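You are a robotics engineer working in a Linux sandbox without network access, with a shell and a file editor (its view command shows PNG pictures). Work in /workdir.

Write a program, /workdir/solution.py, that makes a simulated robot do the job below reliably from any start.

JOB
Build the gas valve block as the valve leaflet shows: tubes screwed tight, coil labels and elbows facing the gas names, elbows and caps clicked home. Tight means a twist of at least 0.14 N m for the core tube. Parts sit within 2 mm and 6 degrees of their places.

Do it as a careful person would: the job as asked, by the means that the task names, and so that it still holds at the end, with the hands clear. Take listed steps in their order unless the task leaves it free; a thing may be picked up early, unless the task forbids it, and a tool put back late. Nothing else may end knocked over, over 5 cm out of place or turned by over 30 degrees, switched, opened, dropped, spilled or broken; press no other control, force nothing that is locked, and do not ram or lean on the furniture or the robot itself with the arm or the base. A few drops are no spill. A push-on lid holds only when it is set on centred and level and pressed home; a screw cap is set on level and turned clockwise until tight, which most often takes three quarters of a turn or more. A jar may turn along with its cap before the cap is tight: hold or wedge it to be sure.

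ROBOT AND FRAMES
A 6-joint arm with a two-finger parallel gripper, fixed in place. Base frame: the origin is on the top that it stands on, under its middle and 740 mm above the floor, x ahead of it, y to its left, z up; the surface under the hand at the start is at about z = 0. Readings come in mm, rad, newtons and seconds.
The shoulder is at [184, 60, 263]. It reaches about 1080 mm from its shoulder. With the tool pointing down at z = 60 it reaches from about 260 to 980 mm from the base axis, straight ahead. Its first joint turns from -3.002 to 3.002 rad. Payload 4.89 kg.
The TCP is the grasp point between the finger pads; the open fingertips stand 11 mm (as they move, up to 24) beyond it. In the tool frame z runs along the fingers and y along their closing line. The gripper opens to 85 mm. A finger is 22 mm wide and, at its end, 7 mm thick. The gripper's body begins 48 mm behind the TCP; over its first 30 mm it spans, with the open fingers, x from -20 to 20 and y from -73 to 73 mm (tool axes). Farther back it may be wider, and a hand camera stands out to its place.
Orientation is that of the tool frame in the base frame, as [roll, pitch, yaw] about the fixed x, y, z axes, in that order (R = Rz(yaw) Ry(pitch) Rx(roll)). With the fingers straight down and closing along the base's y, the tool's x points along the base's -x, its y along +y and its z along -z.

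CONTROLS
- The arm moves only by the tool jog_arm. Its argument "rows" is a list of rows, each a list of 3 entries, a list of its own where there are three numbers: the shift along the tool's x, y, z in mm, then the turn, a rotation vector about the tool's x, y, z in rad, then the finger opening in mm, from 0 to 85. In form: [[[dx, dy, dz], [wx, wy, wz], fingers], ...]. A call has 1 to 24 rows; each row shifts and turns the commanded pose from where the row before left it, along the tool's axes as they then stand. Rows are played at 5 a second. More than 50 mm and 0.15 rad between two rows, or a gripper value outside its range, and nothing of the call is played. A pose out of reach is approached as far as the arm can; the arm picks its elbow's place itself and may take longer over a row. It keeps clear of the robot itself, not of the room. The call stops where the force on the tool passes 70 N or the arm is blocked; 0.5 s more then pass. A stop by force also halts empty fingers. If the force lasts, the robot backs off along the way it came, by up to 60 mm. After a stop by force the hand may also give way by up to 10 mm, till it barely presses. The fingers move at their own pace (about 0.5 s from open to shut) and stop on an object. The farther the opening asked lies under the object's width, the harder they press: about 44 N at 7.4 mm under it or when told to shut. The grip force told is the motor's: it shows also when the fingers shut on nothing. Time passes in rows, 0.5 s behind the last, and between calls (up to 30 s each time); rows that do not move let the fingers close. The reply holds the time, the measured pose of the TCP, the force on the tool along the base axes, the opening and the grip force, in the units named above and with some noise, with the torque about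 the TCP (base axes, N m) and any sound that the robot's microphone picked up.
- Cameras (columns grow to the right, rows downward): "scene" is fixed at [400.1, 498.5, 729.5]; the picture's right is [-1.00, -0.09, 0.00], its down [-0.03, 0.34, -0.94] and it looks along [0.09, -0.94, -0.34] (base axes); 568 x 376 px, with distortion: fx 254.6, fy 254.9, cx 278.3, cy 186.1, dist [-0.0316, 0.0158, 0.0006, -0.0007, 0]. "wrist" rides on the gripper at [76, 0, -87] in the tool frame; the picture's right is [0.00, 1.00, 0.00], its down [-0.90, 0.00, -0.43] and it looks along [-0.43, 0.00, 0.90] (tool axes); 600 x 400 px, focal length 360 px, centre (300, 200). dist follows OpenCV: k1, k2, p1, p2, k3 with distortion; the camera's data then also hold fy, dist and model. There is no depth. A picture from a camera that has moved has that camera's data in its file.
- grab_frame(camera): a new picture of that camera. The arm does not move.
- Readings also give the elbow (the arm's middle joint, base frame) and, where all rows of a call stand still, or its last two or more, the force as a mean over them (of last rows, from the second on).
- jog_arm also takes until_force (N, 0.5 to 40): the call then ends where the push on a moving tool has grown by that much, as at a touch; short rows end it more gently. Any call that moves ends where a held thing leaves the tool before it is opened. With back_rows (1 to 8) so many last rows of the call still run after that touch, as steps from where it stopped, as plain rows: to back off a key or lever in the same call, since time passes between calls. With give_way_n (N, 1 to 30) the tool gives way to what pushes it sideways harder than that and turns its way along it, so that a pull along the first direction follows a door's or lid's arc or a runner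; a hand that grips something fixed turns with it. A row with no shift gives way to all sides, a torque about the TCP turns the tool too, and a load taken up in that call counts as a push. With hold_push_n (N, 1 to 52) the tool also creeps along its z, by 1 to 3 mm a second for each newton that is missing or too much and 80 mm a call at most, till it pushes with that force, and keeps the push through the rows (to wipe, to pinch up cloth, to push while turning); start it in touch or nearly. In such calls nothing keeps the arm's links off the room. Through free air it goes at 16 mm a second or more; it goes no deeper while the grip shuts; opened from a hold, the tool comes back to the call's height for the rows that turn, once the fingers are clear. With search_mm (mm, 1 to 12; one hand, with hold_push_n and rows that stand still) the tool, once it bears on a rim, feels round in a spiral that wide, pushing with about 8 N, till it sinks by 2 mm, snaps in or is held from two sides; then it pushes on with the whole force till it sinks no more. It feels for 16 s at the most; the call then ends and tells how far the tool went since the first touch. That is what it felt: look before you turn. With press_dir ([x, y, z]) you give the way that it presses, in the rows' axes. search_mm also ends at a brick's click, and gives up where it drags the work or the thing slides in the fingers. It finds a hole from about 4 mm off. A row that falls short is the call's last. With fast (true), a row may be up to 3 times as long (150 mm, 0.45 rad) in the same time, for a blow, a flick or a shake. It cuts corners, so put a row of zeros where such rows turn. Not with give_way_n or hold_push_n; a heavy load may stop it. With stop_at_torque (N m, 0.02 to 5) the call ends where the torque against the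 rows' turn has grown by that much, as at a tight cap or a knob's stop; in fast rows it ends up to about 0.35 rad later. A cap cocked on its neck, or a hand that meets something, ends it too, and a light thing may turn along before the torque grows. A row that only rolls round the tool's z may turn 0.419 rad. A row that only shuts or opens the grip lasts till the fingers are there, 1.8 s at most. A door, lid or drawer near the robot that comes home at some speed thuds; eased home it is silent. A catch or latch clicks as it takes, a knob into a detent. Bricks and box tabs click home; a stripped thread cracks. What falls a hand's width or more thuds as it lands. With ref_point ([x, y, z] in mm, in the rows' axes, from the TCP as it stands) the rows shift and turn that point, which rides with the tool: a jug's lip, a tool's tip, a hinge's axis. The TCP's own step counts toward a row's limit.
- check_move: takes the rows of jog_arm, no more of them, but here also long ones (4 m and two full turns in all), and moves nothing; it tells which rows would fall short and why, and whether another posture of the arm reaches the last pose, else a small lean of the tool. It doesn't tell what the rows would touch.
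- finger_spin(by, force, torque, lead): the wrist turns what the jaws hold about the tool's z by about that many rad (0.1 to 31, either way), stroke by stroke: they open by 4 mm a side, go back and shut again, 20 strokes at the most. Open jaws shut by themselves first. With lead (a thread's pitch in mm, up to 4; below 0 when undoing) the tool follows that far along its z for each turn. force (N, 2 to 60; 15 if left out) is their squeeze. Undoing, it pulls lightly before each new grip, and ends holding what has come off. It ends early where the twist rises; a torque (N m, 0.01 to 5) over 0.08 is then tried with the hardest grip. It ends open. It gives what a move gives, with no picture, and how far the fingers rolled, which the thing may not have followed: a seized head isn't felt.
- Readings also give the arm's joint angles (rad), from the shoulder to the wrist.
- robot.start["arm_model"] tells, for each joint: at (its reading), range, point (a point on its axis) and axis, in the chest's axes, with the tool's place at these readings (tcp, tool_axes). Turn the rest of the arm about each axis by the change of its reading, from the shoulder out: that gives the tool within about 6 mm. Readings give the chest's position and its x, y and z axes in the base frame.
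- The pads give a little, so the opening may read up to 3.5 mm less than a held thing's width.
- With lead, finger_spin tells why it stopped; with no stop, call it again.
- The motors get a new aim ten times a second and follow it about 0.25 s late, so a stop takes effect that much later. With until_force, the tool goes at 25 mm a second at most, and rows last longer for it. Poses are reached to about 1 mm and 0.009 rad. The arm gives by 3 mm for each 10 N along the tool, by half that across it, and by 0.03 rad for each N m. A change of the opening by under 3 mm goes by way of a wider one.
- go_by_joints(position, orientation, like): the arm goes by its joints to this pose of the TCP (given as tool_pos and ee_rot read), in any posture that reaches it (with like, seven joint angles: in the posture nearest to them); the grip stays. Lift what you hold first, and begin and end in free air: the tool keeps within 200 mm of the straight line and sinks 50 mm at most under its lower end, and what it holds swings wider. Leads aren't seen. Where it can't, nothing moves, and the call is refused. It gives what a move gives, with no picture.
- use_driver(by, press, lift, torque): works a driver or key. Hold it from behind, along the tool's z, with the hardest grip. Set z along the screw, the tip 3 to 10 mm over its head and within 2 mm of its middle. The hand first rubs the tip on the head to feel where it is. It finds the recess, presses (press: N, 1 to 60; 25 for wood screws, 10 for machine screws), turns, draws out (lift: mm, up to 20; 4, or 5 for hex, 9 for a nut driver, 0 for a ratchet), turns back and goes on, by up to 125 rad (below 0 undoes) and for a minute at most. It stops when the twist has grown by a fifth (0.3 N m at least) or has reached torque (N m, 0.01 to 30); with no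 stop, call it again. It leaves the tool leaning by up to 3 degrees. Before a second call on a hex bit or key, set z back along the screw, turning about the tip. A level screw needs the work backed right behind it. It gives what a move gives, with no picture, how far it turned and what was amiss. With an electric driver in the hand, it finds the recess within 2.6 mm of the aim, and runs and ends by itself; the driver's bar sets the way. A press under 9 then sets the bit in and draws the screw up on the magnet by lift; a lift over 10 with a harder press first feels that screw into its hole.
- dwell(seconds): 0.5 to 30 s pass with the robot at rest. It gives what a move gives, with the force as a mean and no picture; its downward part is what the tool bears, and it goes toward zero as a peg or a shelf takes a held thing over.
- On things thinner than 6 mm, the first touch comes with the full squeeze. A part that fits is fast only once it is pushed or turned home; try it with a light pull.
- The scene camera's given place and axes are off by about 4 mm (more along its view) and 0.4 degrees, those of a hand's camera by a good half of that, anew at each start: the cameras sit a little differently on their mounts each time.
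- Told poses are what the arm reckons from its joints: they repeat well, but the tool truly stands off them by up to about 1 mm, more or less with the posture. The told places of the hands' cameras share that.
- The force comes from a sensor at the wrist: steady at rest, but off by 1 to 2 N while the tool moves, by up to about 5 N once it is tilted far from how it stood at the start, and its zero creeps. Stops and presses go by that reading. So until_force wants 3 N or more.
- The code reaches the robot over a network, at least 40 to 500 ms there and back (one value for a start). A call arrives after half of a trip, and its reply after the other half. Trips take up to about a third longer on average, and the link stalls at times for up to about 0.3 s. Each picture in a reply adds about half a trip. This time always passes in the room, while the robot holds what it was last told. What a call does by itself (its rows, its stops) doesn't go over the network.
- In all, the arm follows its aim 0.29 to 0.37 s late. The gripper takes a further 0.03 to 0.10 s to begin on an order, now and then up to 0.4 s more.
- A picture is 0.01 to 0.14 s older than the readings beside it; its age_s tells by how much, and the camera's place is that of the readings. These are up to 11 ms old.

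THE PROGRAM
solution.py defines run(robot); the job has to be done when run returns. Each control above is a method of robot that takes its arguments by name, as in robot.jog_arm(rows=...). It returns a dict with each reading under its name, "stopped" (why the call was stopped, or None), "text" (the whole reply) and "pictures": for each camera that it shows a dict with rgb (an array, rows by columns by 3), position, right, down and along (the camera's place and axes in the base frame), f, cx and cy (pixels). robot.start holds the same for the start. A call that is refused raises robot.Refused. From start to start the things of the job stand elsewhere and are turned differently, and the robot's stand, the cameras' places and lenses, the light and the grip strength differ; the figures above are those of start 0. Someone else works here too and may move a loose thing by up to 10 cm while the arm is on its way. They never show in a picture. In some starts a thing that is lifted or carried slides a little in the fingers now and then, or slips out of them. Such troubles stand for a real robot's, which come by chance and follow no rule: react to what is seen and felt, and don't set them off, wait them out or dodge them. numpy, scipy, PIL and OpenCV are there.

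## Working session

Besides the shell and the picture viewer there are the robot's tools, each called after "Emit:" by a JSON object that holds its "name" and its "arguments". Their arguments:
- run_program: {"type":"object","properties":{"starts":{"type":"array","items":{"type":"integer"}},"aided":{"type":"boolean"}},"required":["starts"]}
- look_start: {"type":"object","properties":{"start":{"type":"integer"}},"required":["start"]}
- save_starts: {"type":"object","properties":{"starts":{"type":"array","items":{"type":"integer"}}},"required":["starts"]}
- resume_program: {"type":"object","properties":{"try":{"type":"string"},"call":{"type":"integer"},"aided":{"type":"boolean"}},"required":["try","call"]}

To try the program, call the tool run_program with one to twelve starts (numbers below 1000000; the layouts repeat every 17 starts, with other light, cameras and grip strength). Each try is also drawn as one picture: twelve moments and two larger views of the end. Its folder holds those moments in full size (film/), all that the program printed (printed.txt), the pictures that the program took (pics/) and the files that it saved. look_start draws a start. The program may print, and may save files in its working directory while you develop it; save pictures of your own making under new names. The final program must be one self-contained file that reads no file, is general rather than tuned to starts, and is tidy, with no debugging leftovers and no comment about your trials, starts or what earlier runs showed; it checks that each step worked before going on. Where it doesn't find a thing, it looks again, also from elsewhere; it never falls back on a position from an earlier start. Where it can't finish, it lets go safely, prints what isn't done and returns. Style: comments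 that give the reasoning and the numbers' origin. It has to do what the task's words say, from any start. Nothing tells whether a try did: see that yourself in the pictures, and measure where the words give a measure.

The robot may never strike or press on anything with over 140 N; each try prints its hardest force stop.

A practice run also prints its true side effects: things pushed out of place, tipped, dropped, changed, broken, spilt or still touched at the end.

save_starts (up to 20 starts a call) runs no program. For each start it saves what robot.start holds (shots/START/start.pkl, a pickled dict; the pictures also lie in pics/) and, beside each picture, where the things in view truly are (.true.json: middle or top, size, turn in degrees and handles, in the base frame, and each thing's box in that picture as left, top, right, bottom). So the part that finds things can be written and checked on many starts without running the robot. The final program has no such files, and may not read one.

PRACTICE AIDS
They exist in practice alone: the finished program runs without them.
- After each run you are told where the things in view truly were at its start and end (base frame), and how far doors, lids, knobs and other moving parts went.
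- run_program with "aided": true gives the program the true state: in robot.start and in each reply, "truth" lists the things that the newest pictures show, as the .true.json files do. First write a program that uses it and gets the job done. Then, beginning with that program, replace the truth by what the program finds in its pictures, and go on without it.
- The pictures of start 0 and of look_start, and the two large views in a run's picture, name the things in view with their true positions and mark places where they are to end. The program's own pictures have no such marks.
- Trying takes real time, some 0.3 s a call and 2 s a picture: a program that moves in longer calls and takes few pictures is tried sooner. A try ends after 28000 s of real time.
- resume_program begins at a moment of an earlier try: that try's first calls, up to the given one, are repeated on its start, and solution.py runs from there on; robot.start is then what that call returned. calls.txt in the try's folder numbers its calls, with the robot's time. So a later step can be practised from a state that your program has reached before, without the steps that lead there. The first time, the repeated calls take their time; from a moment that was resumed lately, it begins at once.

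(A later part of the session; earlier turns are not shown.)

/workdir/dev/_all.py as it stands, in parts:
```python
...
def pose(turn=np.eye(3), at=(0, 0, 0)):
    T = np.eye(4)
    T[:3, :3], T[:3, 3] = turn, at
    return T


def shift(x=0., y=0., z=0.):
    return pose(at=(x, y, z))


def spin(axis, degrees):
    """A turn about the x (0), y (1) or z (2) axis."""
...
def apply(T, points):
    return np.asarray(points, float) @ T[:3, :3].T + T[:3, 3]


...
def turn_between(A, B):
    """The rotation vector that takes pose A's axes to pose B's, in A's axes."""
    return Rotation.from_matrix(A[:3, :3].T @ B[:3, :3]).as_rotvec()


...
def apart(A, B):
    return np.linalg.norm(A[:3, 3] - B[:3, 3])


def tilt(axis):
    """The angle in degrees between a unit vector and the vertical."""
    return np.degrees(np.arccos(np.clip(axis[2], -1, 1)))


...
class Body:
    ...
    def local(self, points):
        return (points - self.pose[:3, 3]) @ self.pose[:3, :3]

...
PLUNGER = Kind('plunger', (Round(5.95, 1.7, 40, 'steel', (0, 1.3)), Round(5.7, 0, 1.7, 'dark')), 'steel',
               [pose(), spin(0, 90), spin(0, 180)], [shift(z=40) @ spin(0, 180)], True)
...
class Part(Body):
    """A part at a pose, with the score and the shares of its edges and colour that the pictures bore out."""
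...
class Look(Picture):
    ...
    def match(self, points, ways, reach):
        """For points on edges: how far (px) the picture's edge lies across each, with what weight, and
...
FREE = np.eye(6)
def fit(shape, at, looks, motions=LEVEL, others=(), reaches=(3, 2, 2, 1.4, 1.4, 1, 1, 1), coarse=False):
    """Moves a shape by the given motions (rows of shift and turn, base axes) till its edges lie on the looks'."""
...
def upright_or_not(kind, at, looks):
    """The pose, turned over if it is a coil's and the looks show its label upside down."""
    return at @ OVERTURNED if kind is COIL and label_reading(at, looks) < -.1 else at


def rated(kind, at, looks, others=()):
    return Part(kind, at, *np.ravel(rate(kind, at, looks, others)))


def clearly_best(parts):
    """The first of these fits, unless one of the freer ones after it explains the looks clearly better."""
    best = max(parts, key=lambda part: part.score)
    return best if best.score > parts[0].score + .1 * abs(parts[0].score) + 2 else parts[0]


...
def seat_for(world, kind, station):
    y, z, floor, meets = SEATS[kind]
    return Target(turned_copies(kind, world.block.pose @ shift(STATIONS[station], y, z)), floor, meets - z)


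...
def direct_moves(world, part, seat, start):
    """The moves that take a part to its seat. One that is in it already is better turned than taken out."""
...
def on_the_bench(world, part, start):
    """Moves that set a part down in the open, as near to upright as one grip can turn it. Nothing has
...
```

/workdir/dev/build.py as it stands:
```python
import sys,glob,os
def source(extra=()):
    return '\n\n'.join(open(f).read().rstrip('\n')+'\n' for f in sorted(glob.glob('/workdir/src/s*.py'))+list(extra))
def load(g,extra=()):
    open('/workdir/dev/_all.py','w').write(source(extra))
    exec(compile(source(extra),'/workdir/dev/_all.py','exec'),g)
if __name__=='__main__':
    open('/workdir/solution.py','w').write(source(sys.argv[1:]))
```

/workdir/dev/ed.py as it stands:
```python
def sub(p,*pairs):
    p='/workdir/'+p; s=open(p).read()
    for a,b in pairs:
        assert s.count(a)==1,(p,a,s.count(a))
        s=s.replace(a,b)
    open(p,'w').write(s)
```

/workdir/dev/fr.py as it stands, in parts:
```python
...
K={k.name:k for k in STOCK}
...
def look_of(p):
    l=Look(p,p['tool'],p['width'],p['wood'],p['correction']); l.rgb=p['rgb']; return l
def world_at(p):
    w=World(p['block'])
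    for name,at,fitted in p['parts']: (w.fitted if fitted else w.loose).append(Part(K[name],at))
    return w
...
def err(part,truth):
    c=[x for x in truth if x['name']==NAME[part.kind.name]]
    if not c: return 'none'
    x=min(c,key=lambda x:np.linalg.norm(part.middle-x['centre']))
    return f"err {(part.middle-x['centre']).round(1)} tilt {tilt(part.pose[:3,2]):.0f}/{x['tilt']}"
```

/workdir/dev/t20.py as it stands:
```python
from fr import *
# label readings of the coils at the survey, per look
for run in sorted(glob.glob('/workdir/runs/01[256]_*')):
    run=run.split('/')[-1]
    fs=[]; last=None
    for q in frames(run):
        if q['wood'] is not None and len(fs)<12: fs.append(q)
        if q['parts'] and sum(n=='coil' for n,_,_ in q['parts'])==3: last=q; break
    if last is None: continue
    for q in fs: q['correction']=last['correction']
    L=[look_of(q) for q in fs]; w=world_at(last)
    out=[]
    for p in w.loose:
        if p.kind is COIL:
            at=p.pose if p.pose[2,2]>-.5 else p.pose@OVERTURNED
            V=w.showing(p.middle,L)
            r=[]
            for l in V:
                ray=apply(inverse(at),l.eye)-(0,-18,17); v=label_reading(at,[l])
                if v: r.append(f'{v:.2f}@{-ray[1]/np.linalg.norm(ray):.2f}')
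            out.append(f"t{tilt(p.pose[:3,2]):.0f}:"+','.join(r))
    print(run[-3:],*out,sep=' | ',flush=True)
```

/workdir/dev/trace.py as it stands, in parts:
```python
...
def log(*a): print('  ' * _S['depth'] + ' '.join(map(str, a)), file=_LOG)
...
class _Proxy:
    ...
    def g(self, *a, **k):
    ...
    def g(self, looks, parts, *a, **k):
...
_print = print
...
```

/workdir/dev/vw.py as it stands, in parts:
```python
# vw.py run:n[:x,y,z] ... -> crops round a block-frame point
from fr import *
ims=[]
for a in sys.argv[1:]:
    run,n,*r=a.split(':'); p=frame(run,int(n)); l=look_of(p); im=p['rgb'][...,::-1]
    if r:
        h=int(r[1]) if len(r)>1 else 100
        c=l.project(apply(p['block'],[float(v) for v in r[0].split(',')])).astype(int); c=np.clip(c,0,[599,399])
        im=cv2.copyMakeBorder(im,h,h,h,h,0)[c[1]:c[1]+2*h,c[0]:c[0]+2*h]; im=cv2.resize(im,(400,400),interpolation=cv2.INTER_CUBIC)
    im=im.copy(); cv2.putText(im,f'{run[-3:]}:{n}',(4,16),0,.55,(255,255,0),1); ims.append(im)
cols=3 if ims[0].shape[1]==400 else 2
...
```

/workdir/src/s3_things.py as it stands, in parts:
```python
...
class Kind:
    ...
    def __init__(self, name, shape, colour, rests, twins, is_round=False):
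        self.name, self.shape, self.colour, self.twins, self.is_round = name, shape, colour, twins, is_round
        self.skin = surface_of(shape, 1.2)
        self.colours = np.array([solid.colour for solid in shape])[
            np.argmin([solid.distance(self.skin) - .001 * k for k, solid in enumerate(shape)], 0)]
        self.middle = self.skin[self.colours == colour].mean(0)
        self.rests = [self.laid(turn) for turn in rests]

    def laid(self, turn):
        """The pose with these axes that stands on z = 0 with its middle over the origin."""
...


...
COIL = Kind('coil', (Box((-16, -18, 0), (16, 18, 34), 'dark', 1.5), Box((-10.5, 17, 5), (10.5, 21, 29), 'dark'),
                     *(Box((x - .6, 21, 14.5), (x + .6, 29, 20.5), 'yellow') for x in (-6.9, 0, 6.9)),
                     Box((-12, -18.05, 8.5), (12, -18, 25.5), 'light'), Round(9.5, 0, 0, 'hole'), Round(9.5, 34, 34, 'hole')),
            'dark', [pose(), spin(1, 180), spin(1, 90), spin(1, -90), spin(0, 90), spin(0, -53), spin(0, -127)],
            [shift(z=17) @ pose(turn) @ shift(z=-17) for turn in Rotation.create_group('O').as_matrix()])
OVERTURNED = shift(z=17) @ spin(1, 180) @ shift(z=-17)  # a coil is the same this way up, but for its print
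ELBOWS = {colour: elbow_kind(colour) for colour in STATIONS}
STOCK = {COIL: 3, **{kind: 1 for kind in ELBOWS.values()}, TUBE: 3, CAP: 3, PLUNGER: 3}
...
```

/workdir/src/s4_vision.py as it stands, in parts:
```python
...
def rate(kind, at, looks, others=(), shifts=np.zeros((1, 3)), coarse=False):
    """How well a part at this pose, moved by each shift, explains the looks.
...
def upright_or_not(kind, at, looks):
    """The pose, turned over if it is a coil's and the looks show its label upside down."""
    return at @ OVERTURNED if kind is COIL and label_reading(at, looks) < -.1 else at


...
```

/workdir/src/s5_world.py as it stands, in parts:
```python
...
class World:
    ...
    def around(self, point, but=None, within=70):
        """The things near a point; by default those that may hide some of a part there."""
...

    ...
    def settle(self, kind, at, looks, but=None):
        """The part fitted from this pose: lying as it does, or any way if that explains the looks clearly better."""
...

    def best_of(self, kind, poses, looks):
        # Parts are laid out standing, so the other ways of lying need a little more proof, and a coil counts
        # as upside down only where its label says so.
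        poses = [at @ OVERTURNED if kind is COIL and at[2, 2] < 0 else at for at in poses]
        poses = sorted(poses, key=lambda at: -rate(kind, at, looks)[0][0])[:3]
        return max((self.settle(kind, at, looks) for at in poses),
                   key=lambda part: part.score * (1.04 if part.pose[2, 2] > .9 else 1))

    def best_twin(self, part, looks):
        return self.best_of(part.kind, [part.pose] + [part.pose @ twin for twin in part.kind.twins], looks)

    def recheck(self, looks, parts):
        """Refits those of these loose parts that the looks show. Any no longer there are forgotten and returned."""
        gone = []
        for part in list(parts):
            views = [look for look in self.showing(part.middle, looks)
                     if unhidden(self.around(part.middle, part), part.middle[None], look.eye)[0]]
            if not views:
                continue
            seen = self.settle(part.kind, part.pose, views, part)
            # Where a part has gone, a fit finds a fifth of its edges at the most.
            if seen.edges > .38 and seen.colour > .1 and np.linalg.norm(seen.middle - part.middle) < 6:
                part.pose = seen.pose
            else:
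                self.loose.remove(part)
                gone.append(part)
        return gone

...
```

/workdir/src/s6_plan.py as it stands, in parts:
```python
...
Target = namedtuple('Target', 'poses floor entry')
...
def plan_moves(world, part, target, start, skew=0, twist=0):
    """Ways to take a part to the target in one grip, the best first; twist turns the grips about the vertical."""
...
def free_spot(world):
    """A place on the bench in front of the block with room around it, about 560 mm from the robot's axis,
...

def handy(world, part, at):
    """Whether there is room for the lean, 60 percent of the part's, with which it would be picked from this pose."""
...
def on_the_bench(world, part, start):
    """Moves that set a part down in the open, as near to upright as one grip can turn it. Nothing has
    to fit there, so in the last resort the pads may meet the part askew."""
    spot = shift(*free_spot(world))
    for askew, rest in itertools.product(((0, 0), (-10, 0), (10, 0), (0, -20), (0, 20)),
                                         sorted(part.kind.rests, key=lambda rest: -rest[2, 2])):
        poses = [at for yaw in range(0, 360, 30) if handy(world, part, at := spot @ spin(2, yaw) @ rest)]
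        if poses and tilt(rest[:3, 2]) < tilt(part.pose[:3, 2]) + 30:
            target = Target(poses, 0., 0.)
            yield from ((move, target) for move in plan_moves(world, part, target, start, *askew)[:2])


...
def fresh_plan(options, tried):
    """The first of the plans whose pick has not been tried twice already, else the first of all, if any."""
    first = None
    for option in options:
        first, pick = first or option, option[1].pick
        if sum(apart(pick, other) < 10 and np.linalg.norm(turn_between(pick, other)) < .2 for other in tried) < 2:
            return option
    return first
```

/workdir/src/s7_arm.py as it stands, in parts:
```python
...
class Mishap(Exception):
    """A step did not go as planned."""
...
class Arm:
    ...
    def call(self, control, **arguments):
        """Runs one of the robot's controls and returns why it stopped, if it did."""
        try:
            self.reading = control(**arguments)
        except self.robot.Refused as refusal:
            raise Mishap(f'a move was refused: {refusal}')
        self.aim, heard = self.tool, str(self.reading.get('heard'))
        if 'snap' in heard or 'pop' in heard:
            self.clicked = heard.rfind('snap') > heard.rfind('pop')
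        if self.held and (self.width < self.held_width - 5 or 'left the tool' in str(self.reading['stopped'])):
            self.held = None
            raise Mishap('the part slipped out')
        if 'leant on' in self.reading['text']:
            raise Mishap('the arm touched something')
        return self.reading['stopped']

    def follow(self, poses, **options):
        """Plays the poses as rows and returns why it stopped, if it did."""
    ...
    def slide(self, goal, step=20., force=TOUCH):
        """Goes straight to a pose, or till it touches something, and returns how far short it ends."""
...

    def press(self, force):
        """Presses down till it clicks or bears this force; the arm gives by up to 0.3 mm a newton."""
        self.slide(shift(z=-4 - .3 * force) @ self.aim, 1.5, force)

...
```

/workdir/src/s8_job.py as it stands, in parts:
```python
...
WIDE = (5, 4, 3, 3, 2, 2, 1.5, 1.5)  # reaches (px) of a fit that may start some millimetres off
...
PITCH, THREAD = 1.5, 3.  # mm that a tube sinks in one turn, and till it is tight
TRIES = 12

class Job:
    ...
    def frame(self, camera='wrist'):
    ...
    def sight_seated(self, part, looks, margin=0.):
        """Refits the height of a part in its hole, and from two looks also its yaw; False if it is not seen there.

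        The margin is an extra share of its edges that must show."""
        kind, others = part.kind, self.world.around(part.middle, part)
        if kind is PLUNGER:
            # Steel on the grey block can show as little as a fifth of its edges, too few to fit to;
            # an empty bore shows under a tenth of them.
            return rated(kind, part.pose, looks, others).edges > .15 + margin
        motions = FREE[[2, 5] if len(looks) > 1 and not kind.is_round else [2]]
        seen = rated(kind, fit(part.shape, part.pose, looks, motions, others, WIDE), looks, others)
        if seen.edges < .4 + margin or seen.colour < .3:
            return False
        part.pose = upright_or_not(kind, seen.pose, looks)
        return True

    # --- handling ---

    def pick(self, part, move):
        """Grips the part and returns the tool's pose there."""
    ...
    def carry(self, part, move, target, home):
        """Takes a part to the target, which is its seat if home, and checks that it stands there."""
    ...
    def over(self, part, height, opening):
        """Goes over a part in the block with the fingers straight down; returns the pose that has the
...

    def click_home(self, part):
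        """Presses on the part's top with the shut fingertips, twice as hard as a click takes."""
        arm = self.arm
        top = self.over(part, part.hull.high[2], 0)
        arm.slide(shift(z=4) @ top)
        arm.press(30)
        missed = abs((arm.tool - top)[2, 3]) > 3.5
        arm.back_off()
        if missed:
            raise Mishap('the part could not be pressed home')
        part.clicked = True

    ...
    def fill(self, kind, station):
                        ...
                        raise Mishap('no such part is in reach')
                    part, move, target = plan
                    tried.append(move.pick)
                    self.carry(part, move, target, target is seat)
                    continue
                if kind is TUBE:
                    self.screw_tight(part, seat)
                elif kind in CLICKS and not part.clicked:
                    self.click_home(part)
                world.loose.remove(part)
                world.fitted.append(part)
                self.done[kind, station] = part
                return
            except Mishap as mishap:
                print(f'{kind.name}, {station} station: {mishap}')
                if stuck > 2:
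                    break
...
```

View /workdir/v/a.png

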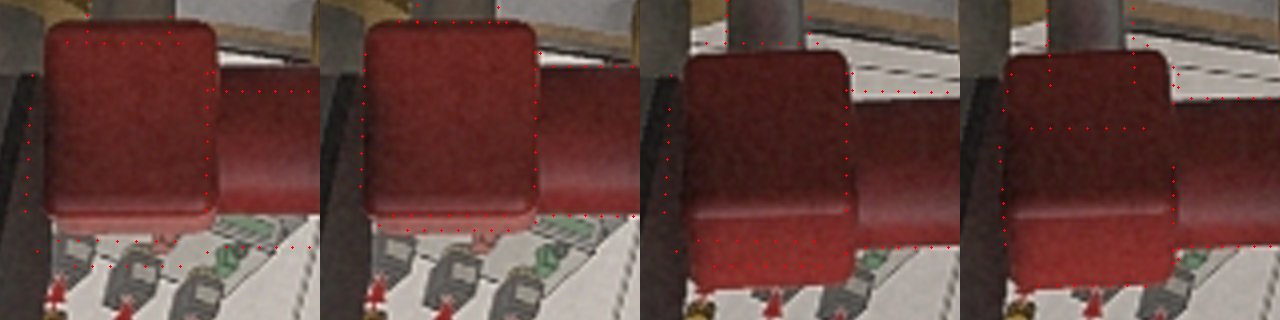

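```bash
cd /workdir/dev && export OMP_NUM_THREADS=1 && python - <<'EOF'
from ed import sub
sub('src/s7_arm.py',("""            self.held = None
            raise Mishap('the part slipped out')""","""            self.held = None
            # If the loss has not stopped this move it stops the next, so that is made one that does not matter.
            self.follow([self.aim @ shift(z=-1), self.aim])
            raise Mishap('the part slipped out')"""),
("""    def press(self, force):
        \"\"\"Presses down till it clicks or bears this force; the arm gives by up to 0.3 mm a newton.\"\"\"
        self.slide(shift(z=-4 - .3 * force) @ self.aim, 1.5, force)""",
"""    def press(self, force):
        \"\"\"Presses down from up to 8 mm above till it bears this force; the arm gives by 0.3 mm a newton.\"\"\"
        self.slide(shift(z=-8 - .3 * force) @ self.aim, 1.5, force)"""))
sub('src/s5_world.py',
("    def best_of(self, kind, poses, looks):","    def best_of(self, kind, poses, looks, but=None):"),
("max((self.settle(kind, at, looks) for at in poses),","max((self.settle(kind, at, looks, but) for at in poses),"),
("""    def best_twin(self, part, looks):
        return self.best_of(part.kind, [part.pose] + [part.pose @ twin for twin in part.kind.twins], looks)""",
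"""    def best_twin(self, part, looks, but=None):
        return self.best_of(part.kind, [part.pose] + [part.pose @ twin for twin in part.kind.twins], looks, but)"""),
("""                part.pose = seen.pose
            else:""","""                part.pose = clearly_best([seen, self.best_twin(seen, views, part)]).pose
            else:"""))
sub('src/s6_plan.py',
("""    spot = shift(*free_spot(world))
    for askew, rest in itertools.product(((0, 0), (-10, 0), (10, 0), (0, -20), (0, 20)),
                                         sorted(part.kind.rests, key=lambda rest: -rest[2, 2])):
        poses = [at for yaw in range(0, 360, 30) if handy(world, part, at := spot @ spin(2, yaw) @ rest)]
        if poses and tilt(rest[:3, 2]) < tilt(part.pose[:3, 2]) + 30:
            target = Target(poses, 0., 0.)
            yield from ((move, target) for move in plan_moves(world, part, target, start, *askew)[:2])
""","""    spot, targets = shift(*free_spot(world)), []
    for rest in sorted(part.kind.rests, key=lambda rest: -rest[2, 2]):
        poses = [at for yaw in range(0, 360, 30) if handy(world, part, at := spot @ spin(2, yaw) @ rest)]
        if poses and tilt(rest[:3, 2]) < tilt(part.pose[:3, 2]) + 30:
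            targets.append(Target(poses, 0., 0.))
            yield from ((move, targets[-1]) for move in plan_moves(world, part, targets[-1], start)[:2])
    askew = [(move.cost + abs(skew + twist) / 10, move, target) for target in targets
             for skew, twist in ((-10, 0), (10, 0), (-20, 0), (20, 0), (0, -20), (0, 20))
             for move in plan_moves(world, part, target, start, skew, twist)[:1]]
    yield from ((move, target) for _, move, target in sorted(askew, key=lambda entry: entry[0]))
"""),
("""        first, pick = first or option, option[1].pick
        if sum(apart(pick, other) < 10 and np.linalg.norm(turn_between(pick, other)) < .2 for other in tried) < 2:
""","""        first, pick = first or option, option[1].pick
        # Picks are alike if their axes agree within 8 degrees, whichever finger is on which side.
        if sum(apart(pick, other) < 10 and np.abs((pick * other)[:3, :3].sum(0)).min() > .99 for other in tried) < 2:
"""))
sub('src/s8_job.py',
("TRIES = 12","TRIES = 20  # moves for one part; an awkward one takes three even when all goes well"),
("""    def click_home(self, part):
        \"\"\"Presses on the part's top with the shut fingertips, twice as hard as a click takes.\"\"\"
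        arm = self.arm
        top = self.over(part, part.hull.high[2], 0)
        arm.slide(shift(z=4) @ top)
        arm.press(30)
        missed = abs((arm.tool - top)[2, 3]) > 3.5
""","""    def click_home(self, part, seat):
        \"\"\"Presses on the part's top with the shut fingertips, twice as hard as a click takes.\"\"\"
        arm = self.arm
        part.pose = shift(z=(seat.poses[0] - part.pose)[2, 3]) @ part.pose
        top = self.over(part, part.hull.high[2], 0)
        arm.slide(shift(z=6) @ top)
        arm.press(30)
        missed = abs((arm.tool - top)[2, 3]) > 3
"""),
("self.click_home(part)","self.click_home(part, seat)"),
("""        kind, others = part.kind, self.world.around(part.middle, part)
        if kind is PLUNGER:
            # Steel on the grey block can show as little as a fifth of its edges, too few to fit to;
            # an empty bore shows under a tenth of them.
            return rated(kind, part.pose, looks, others).edges > .15 + margin
        motions = FREE[[2, 5] if len(looks) > 1 and not kind.is_round else [2]]
        seen = rated(kind, fit(part.shape, part.pose, looks, motions, others, WIDE), looks, others)
        if seen.edges < .4 + margin or seen.colour < .3:
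            return False
        part.pose = upright_or_not(kind, seen.pose, looks)
        return True
""","""        kind, others = part.kind, self.world.around(part.middle, part)
        if kind is PLUNGER:
            # Steel on the grey block can show as little as a fifth of its edges, too few to fit to;
            # an empty bore shows under a tenth of them.
            seen = clearly_best([rated(kind, part.pose @ twin, looks, others) for twin in (pose(), *kind.twins)])
            there = seen.edges > .15 + margin
        else:
            motions = FREE[[2, 5] if len(looks) > 1 and not kind.is_round else [2]]
            starts = (part.pose @ spin(2, yaw) for yaw in range(0, 360, 360 if kind.is_round else 90))
            seen = clearly_best([rated(kind, fit(part.shape, at, looks, motions, others, WIDE), looks, others) for at in starts])
            there = seen.edges > .4 + margin and seen.colour > .3
        if there:
            part.pose = upright_or_not(kind, seen.pose, looks)
        return there
"""),
("Refits the height of a part in its hole, and from two looks also its yaw; False if it is not seen there.",
 "Refits how a part stands in its hole, from two looks also its exact yaw; False if it is not seen there."))
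EOF
cat > t30.py <<'EOF'
from fr import *
import re,types,collections
np.set_printoptions(precision=1)
cnt=collections.Counter()
for run in sorted(glob.glob('/workdir/runs/01[256]_*')+glob.glob('/workdir/runs/020_*'))[int(sys.argv[1])::2]:
    if not os.path.exists(run+'/log.txt'): continue
    run=run.split('/')[-1]; lines=open(f'/workdir/runs/{run}/log.txt').read().split('\n'); ns=[]; 
    for i,l in enumerate(lines):
        if m:=re.match(r'\s*#(\d+) grab wrist',l): ns.append(int(m.group(1)))
        m=re.match(r'\s*(recheck|> sight_seated) <([a-z ]+) \[([^\]]*)\] t\d+>(.*)',l)
        if not m or 'GONE' in l: continue
        mode=m.group(1); k=1
        if mode!='recheck': k=int(m.group(4).strip()[1])
        elif 'grab' not in lines[i-1] and 'matched' not in lines[i-1]: continue
        try: P=[frame(run,n) for n in ns[-k:]]
        except Exception: continue
        w=world_at(P[0]); L=[look_of(p) for p in P]; kind=K[m.group(2)]; at=apply(w.block.pose,np.array(m.group(3).split(),float))
        c=[q for q in w.loose+w.fitted if q.kind is kind and np.linalg.norm(q.pose[:3,3]-at)<8]
        if not c: continue
        part=c[0]; part.pose=pose(part.pose[:3,:3],at); b=part.pose; cnt[mode,kind.name.split()[-1]]+=1
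        if mode=='recheck':
            if part not in w.loose: continue
            w.recheck(L,[part])
        else:
            job=Job.__new__(Job); job.world=w; job.sight_seated(part,L)
        a=np.degrees(np.linalg.norm(turn_between(b,part.pose)))
        if a>40 and (not kind.is_round or b[:3,2]@part.pose[:3,2]<.7): print(run[-3:],ns[-1],mode,k,kind.name,round(a),err(part,P[0]['truth'] or []),flush=True)
print(cnt)
EOF
(timeout 560 python t30.py 0 > /tmp/a.txt & timeout 560 python t30.py 1 > /tmp/b.txt; wait); cat /tmp/a.txt /tmp/b.txt
```

```text
125 92 recheck 1 plunger 180 err [1.4 0.7 0. ] tilt 180/0
131 603 > sight_seated 2 coil 180 err [ 0.4 -2.5  0.1] tilt 180/180
Counter({('> sight_seated', 'elbow'): 98, ('> sight_seated', 'tube'): 69, ('> sight_seated', 'coil'): 67, ('> sight_seated', 'plunger'): 59, ('recheck', 'elbow'): 54, ('> sight_seated', 'cap'): 42, ('recheck', 'plunger'): 39, ('recheck', 'tube'): 26, ('recheck', 'coil'): 26, ('recheck', 'cap'): 21})
134 395 > sight_seated 2 coil 180 err [-1.1  0.5  0.2] tilt 180/180
150 263 recheck 1 red elbow 90 err [-0.4  0.5  1.3] tilt 73/65
153 361 recheck 1 coil 179 err [-1.6  0.8 -1. ] tilt 0/0
153 375 > sight_seated 1 coil 180 err [-1.6  0.5  0.1] tilt 0/0
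153 401 > sight_seated 2 coil 180 err [-1.7  0.5 -0.1] tilt 0/0
153 466 > sight_seated 2 coil 178 err [-1.5  0.4  0.5] tilt 0/0
159 111 recheck 1 plunger 180 err [-1.5 -1.3  1.5] tilt 178/0
Counter({('> sight_seated', 'elbow'): 122, ('> sight_seated', 'coil'): 85, ('> sight_seated', 'tube'): 81, ('> sight_seated', 'plunger'): 72, ('> sight_seated', 'cap'): 54, ('recheck', 'elbow'): 50, ('recheck', 'plunger'): 37, ('recheck', 'coil'): 32, ('recheck', 'tube'): 30, ('recheck', 'cap'): 27})
```

```bash
cd /workdir/dev && export OMP_NUM_THREADS=1 && grep -n "CONFIRMED <plunger" ../runs/*/log.txt | cut -c1-150; grep -B12 "CONFIRMED <plunger" ../runs/016_start130/log.txt | grep "grab" | tail -6; python - <<'EOF'
from fr import *
for run,n in (('020_start159',111),('015_start125',92)):
    p=frame(run,n); w=world_at(p); print([(w.block.local(q.middle).round()) for q in w.loose if q.kind is PLUNGER])
EOF
```

```text
../runs/016_start130/log.txt:113:        CONFIRMED <plunger [-250.5 -101.6    5.8] t90> e0.80 c0.84 [err [ 0.3 -0.2 -0.1] tilt 90/90]
../runs/016_start130/log.txt:189:        CONFIRMED <plunger [-304.6 -117.5    5.8] t90> e0.79 c0.83 [err [ 0.2 -0.7 -0.1] tilt 90/90]
../runs/020_start147/log.txt:186:        CONFIRMED <plunger [-326.6 -115.4   -0. ] t0> e0.84 c0.26 [err [-0.6 -1.8  0. ] tilt 0/0]
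          #103 grab wrist
          #107 grab wrist
          #111 grab wrist
          #162 grab wrist
          #166 grab wrist
          #170 grab wrist
[array([-240., -135.,   22.])]
[array([-240., -135.,   20.]), array([-197., -131.,   20.])]
```

```bash
cd /workdir/dev && export OMP_NUM_THREADS=1 && python vw.py 020_start159:111:-240,-135,22:70 015_start125:92:-240,-135,20:70 016_start130:103:-265,-101,6:60 016_start130:107:-265,-101,6:60 016_start130:111:-265,-101,6:60 016_start130:166:-304,-117,6:60
```

```text
(no output)
```

View /workdir/v/a.png

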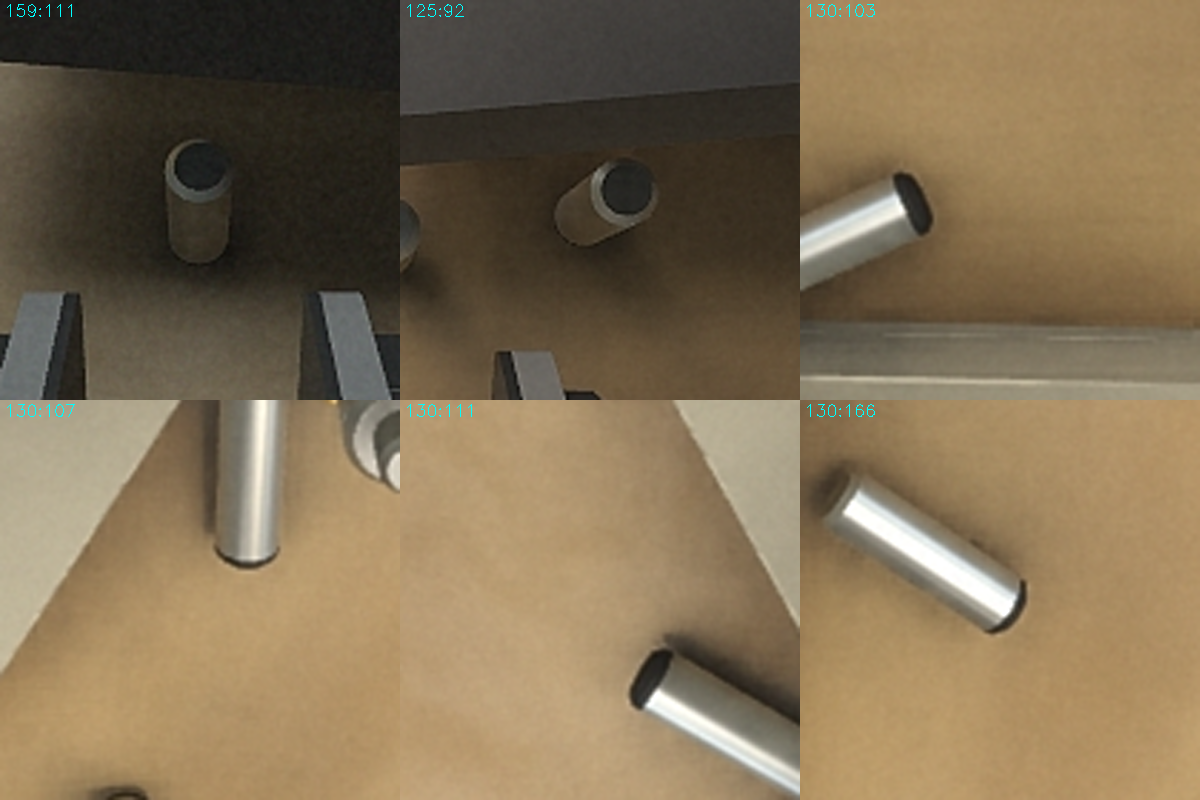

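```bash
cd /workdir/dev && export OMP_NUM_THREADS=1 && python - <<'EOF'
from ed import sub
sub('src/s3_things.py',
("""        self.rests = [self.laid(turn) for turn in rests]
""","""        self.rests = [self.laid(turn) for turn in rests]
        self.overturned = shift(z=shape[0].high[2]) @ spin(1, 180)
"""),
("""OVERTURNED = shift(z=17) @ spin(1, 180) @ shift(z=-17)  # a coil is the same this way up, but for its print
""",""))
sub('src/s4_vision.py',("return at @ OVERTURNED if kind is COIL","return at @ kind.overturned if kind is COIL"))
sub('src/s5_world.py',
("""        # Parts are laid out standing, so the other ways of lying need a little more proof, and a coil counts
        # as upside down only where its label says so.
        poses = [at @ OVERTURNED if kind is COIL and at[2, 2] < 0 else at for at in poses]
        poses = sorted(poses, key=lambda at: -rate(kind, at, looks)[0][0])[:3]
""","""        # Only its label shows that a coil stands on its head, and a plunger's steel top may mirror something dark.
        # So both count as upright here; they are checked again in the block.
        poses = [at @ kind.overturned if kind in (COIL, PLUNGER) and at[2, 2] < -.9 else at for at in poses]
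        poses = sorted(poses, key=lambda at: -rate(kind, at, looks)[0][0])[:3]
        # Parts are laid out standing, so the other ways of lying need a little more proof.
"""))
sub('src/s8_job.py',
("""            seen = clearly_best([rated(kind, part.pose @ twin, looks, others) for twin in (pose(), *kind.twins)])
""","""            ways = [part.pose] + [part.pose @ kind.overturned] * (len(looks) > 1)
            seen = clearly_best([rated(kind, at, looks, others) for at in ways])
"""))
EOF
sed -i 's/@OVERTURNED/@COIL.overturned/' t20.py
cat > /tmp/flip.py <<'EOF'
# ---- dev only: fits the first plunger and the first cap the wrong way up ----
_gk = Job.get_to_know
def _gk2(self):
    _gk(self); w = self.world
    p = min((q for q in w.loose if q.kind is PLUNGER), key=lambda q: apart(q.pose, w.block.pose))
    p.pose = p.pose @ PLUNGER.overturned
    bt = World.best_twin; World.best_twin = lambda s, part, looks, but=None: part
    seat = seat_for(w, PLUNGER, 'green'); keep = [q for q in w.loose if q.kind is PLUNGER and q is not p]
    for k in range(2):
        q = next(q for q in w.loose if q.kind is PLUNGER and q not in keep)
        m, t = next(on_the_bench(w, q, self.arm.aim)) if k == 0 else (direct_moves(w, q, seat, self.arm.aim)[0], seat)
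        self.carry(q, m, t, t is seat)
    World.best_twin = bt
    _print('flipped plunger placed')
Job.get_to_know = _gk2
STAGES = STAGES[:2]
EOF
cd .. && python dev/build.py dev/trace.py /tmp/flip.py
```

```text
(no output)
```

Emit:
{"name": "run_program", "arguments": {"starts": [160,161], "aided": true}}

```text
start 160: the program ran to its end; ended at 84 s after 74 calls; force stops 0; side effects: none; picture: runs/021_start160/film.png
truly, at the start (base frame, mm): valve plunger middle [888.0, -35.0, 20.0], turned -33.0 degrees; valve coil middle [367.0, -346.0, 22.0], turned 39.0 degrees; valve plunger middle [583.0, -336.0, 20.0], turned -92.0 degrees; valve coil middle [309.0, -261.0, 22.0], turned 59.0 degrees; valve plunger middle [718.0, -348.0, 20.0], turned -52.0 degrees; valve coil middle [387.0, -121.0, 17.0], turned -94.0 degrees; core tube middle [908.0, -284.0, 30.0], turned 37.0 degrees; coil cap middle [485.0, -78.0, 6.0], turned -41.0 degrees; green hose elbow middle [646.0, -345.0, 8.0], turned -23.0 degrees; core tube middle [680.0, -123.0, 30.0], turned -60.0 degrees; coil cap middle [320.0, -117.0, 6.0], turned -37.0 degrees; red hose elbow middle [512.0, -108.0, 8.0], turned -140.0 degrees; core tube middle [786.0, -111.0, 30.0], turned -37.0 degrees; coil cap middle [242.0, -249.0, 11.0], turned -180.0 degrees; blue hose elbow middle [508.0, -339.0, 9.0], turned -172.0 degrees; coil rack middle [308.0, -268.0, 8.0], turned -180.0 degrees
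truly, at the end (base frame, mm): valve plunger middle [888.0, -35.0, 20.0], turned -33.0 degrees; valve coil middle [367.0, -346.0, 22.0], turned 39.0 degrees; valve plunger middle [583.0, -336.0, 20.0], turned -92.0 degrees; valve coil middle [309.0, -261.0, 22.0], turned 59.0 degrees; valve plunger middle [718.0, -348.0, 20.0], turned -52.0 degrees; core tube middle [908.0, -284.0, 30.0], turned 37.0 degrees; coil cap middle [485.0, -78.0, 6.0], turned -41.0 degrees; green hose elbow middle [646.0, -345.0, 8.0], turned -23.0 degrees; red hose elbow middle [512.0, -108.0, 8.0], turned -140.0 degrees; coil cap middle [242.0, -249.0, 11.0], turned -180.0 degrees; blue hose elbow middle [508.0, -339.0, 9.0], turned -172.0 degrees; gas manifold middle [550.0, -240.0, 22.0], turned -180.0 degrees; valve leaflet middle [578.0, -490.0, 133.0], turned -178.0 degrees; plunger rack middle [785.0, -240.0, 10.0], turned -180.0 degrees; coil rack middle [308.0, -268.0, 8.0], turned -180.0 degrees
Stopped: the part is not where it was.
Not done: plunger (green), plunger (red), plunger (blue), core tube (green), core tube (red), core tube (blue)
calls 74 cpu 14 MB 332

start 161: the program ran to its end; ended at 108 s after 85 calls; force stops 0; side effects: none; picture: runs/021_start161/film.png
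truly, at the start (base frame, mm): valve plunger middle [671.0, -423.0, 20.0], turned 163.0 degrees; valve coil middle [250.0, -155.0, 17.0], turned 170.0 degrees; valve plunger middle [494.0, -411.0, 20.0], turned 50.0 degrees; valve coil middle [454.0, -169.0, 17.0], turned -87.0 degrees; valve plunger middle [518.0, -116.0, 20.0], turned -64.0 degrees; valve coil middle [202.0, -281.0, 22.0], turned -33.0 degrees; core tube middle [876.0, -385.0, 30.0], turned 42.0 degrees; coil cap middle [350.0, -181.0, 6.0], turned 147.0 degrees; green hose elbow middle [885.0, -436.0, 8.0], turned 75.0 degrees; core tube middle [696.0, -161.0, 30.0], turned 34.0 degrees; coil cap middle [122.0, -290.0, 6.0], turned 23.0 degrees; red hose elbow middle [753.0, -425.0, 8.0], turned -99.0 degrees; core tube middle [850.0, -223.0, 30.0], turned 34.0 degrees; coil cap middle [424.0, -391.0, 6.0], turned 66.0 degrees; blue hose elbow middle [619.0, -401.0, 9.0], turned 73.0 degrees; gas manifold middle [500.0, -290.0, 22.0], turned -180.0 degrees
truly, at the end (base frame, mm): valve plunger middle [671.0, -423.0, 20.0], turned 163.0 degrees; valve coil middle [250.0, -155.0, 17.0], turned 170.0 degrees; valve plunger middle [560.0, 9.0, 20.0], turned 81.0 degrees; valve coil middle [454.0, -169.0, 17.0], turned -87.0 degrees; valve plunger middle [518.0, -116.0, 20.0], turned -64.0 degrees; valve coil middle [202.0, -281.0, 22.0], turned -33.0 degrees; core tube middle [876.0, -385.0, 30.0], turned 42.0 degrees; coil cap middle [350.0, -181.0, 6.0], turned 147.0 degrees; green hose elbow middle [885.0, -436.0, 8.0], turned 75.0 degrees; core tube middle [696.0, -161.0, 30.0], turned 34.0 degrees; coil cap middle [122.0, -290.0, 6.0], turned 23.0 degrees; red hose elbow middle [753.0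, -425.0, 8.0], turned -99.0 degrees; core tube middle [850.0, -223.0, 30.0], turned 34.0 degrees; coil cap middle [424.0, -391.0, 6.0], turned 66.0 degrees; blue hose elbow middle [619.0, -401.0, 9.0], turned 73.0 degrees; gas manifold middle [500.0, -290.0, 22.0], turned -180.0 degrees
Stopped: the part does not stand where it was put.
Not done: plunger (green), plunger (red), plunger (blue), core tube (green), core tube (red), core tube (blue)
calls 85 cpu 14 MB 333
```

```bash
cd /workdir && cat > /tmp/flip.py <<'EOF'
# ---- dev only: fits the first plunger the wrong way up ----
_gk = Job.get_to_know
def _gk2(self):
    _gk(self); w = self.world
    p = min((q for q in w.loose if q.kind is PLUNGER), key=lambda q: apart(q.pose, w.block.pose))
    seat = seat_for(w, PLUNGER, 'green'); keep = [q for q in w.loose if q.kind is PLUNGER and q is not p]
    m, t = next(o for o in on_the_bench(w, p, self.arm.aim) if tilt(o[1].poses[0][:3, 2]) > 80) if 0 else (None, None)
    spot = shift(*free_spot(w))
    t = Target([at for yaw in range(0, 360, 30) if handy(w, p, at := spot @ spin(2, yaw) @ PLUNGER.rests[1]) and handy(w, p, at @ PLUNGER.overturned)], 0., 0.)
    self.carry(p, plan_moves(w, p, t, self.arm.aim)[0], t, False)
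    q = next(q for q in w.loose if q.kind is PLUNGER and q not in keep)
    q.pose = q.pose @ PLUNGER.overturned
    rc, sh = World.recheck, Job.sight_held; World.recheck = lambda *a: []
    Job.sight_held = lambda s, look, g, d: Part(g.kind, s.arm.tool @ g.pose)
    self.carry(q, direct_moves(w, q, seat, self.arm.aim)[0], seat, True)
    World.recheck, Job.sight_held = rc, sh
    _print('flipped plunger placed')
Job.get_to_know = _gk2
STAGES = STAGES[:1]
EOF
python dev/build.py dev/trace.py /tmp/flip.py
```

```text
(no output)
```

Emit:
{"name": "run_program", "arguments": {"starts": [160,161], "aided": true}}

```text
start 160: the program ran to its end; ended at 72 s after 70 calls; force stops 0; side effects: none; picture: runs/022_start160/film.png
truly, at the start (base frame, mm): valve plunger middle [888.0, -35.0, 20.0], turned -33.0 degrees; valve coil middle [367.0, -346.0, 22.0], turned 39.0 degrees; valve plunger middle [583.0, -336.0, 20.0], turned -92.0 degrees; valve coil middle [309.0, -261.0, 22.0], turned 59.0 degrees; valve plunger middle [718.0, -348.0, 20.0], turned -52.0 degrees; valve coil middle [387.0, -121.0, 17.0], turned -94.0 degrees; core tube middle [908.0, -284.0, 30.0], turned 37.0 degrees; coil cap middle [485.0, -78.0, 6.0], turned -41.0 degrees; green hose elbow middle [646.0, -345.0, 8.0], turned -23.0 degrees; core tube middle [680.0, -123.0, 30.0], turned -60.0 degrees; coil cap middle [320.0, -117.0, 6.0], turned -37.0 degrees; red hose elbow middle [512.0, -108.0, 8.0], turned -140.0 degrees; core tube middle [786.0, -111.0, 30.0], turned -37.0 degrees; coil cap middle [242.0, -249.0, 11.0], turned -180.0 degrees; blue hose elbow middle [508.0, -339.0, 9.0], turned -172.0 degrees; coil rack middle [308.0, -268.0, 8.0], turned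 -180.0 degrees
truly, at the end (base frame, mm): valve plunger middle [888.0, -35.0, 20.0], turned -33.0 degrees; valve coil middle [367.0, -346.0, 22.0], turned 39.0 degrees; valve plunger middle [583.0, -336.0, 20.0], turned -92.0 degrees; valve coil middle [309.0, -261.0, 22.0], turned 59.0 degrees; valve plunger middle [718.0, -348.0, 20.0], turned -52.0 degrees; valve coil middle [387.0, -121.0, 17.0], turned -94.0 degrees; core tube middle [908.0, -284.0, 30.0], turned 37.0 degrees; coil cap middle [485.0, -78.0, 6.0], turned -41.0 degrees; green hose elbow middle [646.0, -345.0, 8.0], turned -23.0 degrees; core tube middle [680.0, -123.0, 30.0], turned -60.0 degrees; coil cap middle [320.0, -117.0, 6.0], turned -37.0 degrees; red hose elbow middle [512.0, -108.0, 8.0], turned -140.0 degrees; core tube middle [786.0, -111.0, 30.0], turned -37.0 degrees; coil cap middle [242.0, -249.0, 11.0], turned -180.0 degrees; blue hose elbow middle [508.0, -339.0, 9.0], turned -172.0 degrees; plunger rack middle [785.0, -240.0, 10.0], turned -180.0 degrees
Traceback (most recent call last):
  File "solution.py", line 2122, in run
    try: _run(_Proxy(robot))
         ~~~~^^^^^^^^^^^^^^^
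  File "solution.py", line 2004, in run
    job.build()
    ~~~~~~~~~^^
  File "solution.py", line 2069, in g
    r = f(self, *a, **k)
  File "solution.py", line 1986, in build
    self.get_to_know()
    ~~~~~~~~~~~~~~~~^^
  File "solution.py", line 2137, in _gk2
    self.carry(p, plan_moves(w, p, t, self.arm.aim)[0], t, False)
                  ~~~~~~~~~~~~~~~~~~~~~~~~~~~~~~~~~^^^
IndexError: list index out of range

calls 70 cpu 17 MB 333

start 161: the program ran to its end; ended at 74 s after 70 calls; force stops 0; side effects: none; picture: runs/022_start161/film.png
truly, at the start (base frame, mm): valve plunger middle [671.0, -423.0, 20.0], turned 163.0 degrees; valve coil middle [250.0, -155.0, 17.0], turned 170.0 degrees; valve plunger middle [494.0, -411.0, 20.0], turned 50.0 degrees; valve coil middle [454.0, -169.0, 17.0], turned -87.0 degrees; valve plunger middle [518.0, -116.0, 20.0], turned -64.0 degrees; valve coil middle [202.0, -281.0, 22.0], turned -33.0 degrees; core tube middle [876.0, -385.0, 30.0], turned 42.0 degrees; coil cap middle [350.0, -181.0, 6.0], turned 147.0 degrees; green hose elbow middle [885.0, -436.0, 8.0], turned 75.0 degrees; core tube middle [696.0, -161.0, 30.0], turned 34.0 degrees; coil cap middle [122.0, -290.0, 6.0], turned 23.0 degrees; red hose elbow middle [753.0, -425.0, 8.0], turned -99.0 degrees; core tube middle [850.0, -223.0, 30.0], turned 34.0 degrees; coil cap middle [424.0, -391.0, 6.0], turned 66.0 degrees; blue hose elbow middle [619.0, -401.0, 9.0], turned 73.0 degrees; gas manifold middle [500.0, -290.0, 22.0], turned -180.0 degrees
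truly, at the end (base frame, mm): valve plunger middle [671.0, -423.0, 20.0], turned 163.0 degrees; valve coil middle [250.0, -155.0, 17.0], turned 170.0 degrees; valve plunger middle [494.0, -411.0, 20.0], turned 50.0 degrees; valve coil middle [454.0, -169.0, 17.0], turned -87.0 degrees; valve plunger middle [518.0, -116.0, 20.0], turned -64.0 degrees; valve coil middle [202.0, -281.0, 22.0], turned -33.0 degrees; core tube middle [876.0, -385.0, 30.0], turned 42.0 degrees; coil cap middle [350.0, -181.0, 6.0], turned 147.0 degrees; green hose elbow middle [885.0, -436.0, 8.0], turned 75.0 degrees; core tube middle [696.0, -161.0, 30.0], turned 34.0 degrees; coil cap middle [122.0, -290.0, 6.0], turned 23.0 degrees; red hose elbow middle [753.0, -425.0, 8.0], turned -99.0 degrees; core tube middle [850.0, -223.0, 30.0], turned 34.0 degrees; coil cap middle [424.0, -391.0, 6.0], turned 66.0 degrees; blue hose elbow middle [619.0, -401.0, 9.0], turned 73.0 degrees; plunger rack middle [735.0, -290.0, 10.0], turned -180.0 degrees
Traceback (most recent call last):
  File "solution.py", line 2122, in run
    try: _run(_Proxy(robot))
         ~~~~^^^^^^^^^^^^^^^
  File "solution.py", line 2004, in run
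    job.build()
    ~~~~~~~~~^^
  File "solution.py", line 2069, in g
    r = f(self, *a, **k)
  File "solution.py", line 1986, in build
    self.get_to_know()
    ~~~~~~~~~~~~~~~~^^
  File "solution.py", line 2137, in _gk2
    self.carry(p, plan_moves(w, p, t, self.arm.aim)[0], t, False)
                  ~~~~~~~~~~~~~~~~~~~~~~~~~~~~~~~~~^^^
IndexError: list index out of range

calls 70 cpu 16 MB 333
```

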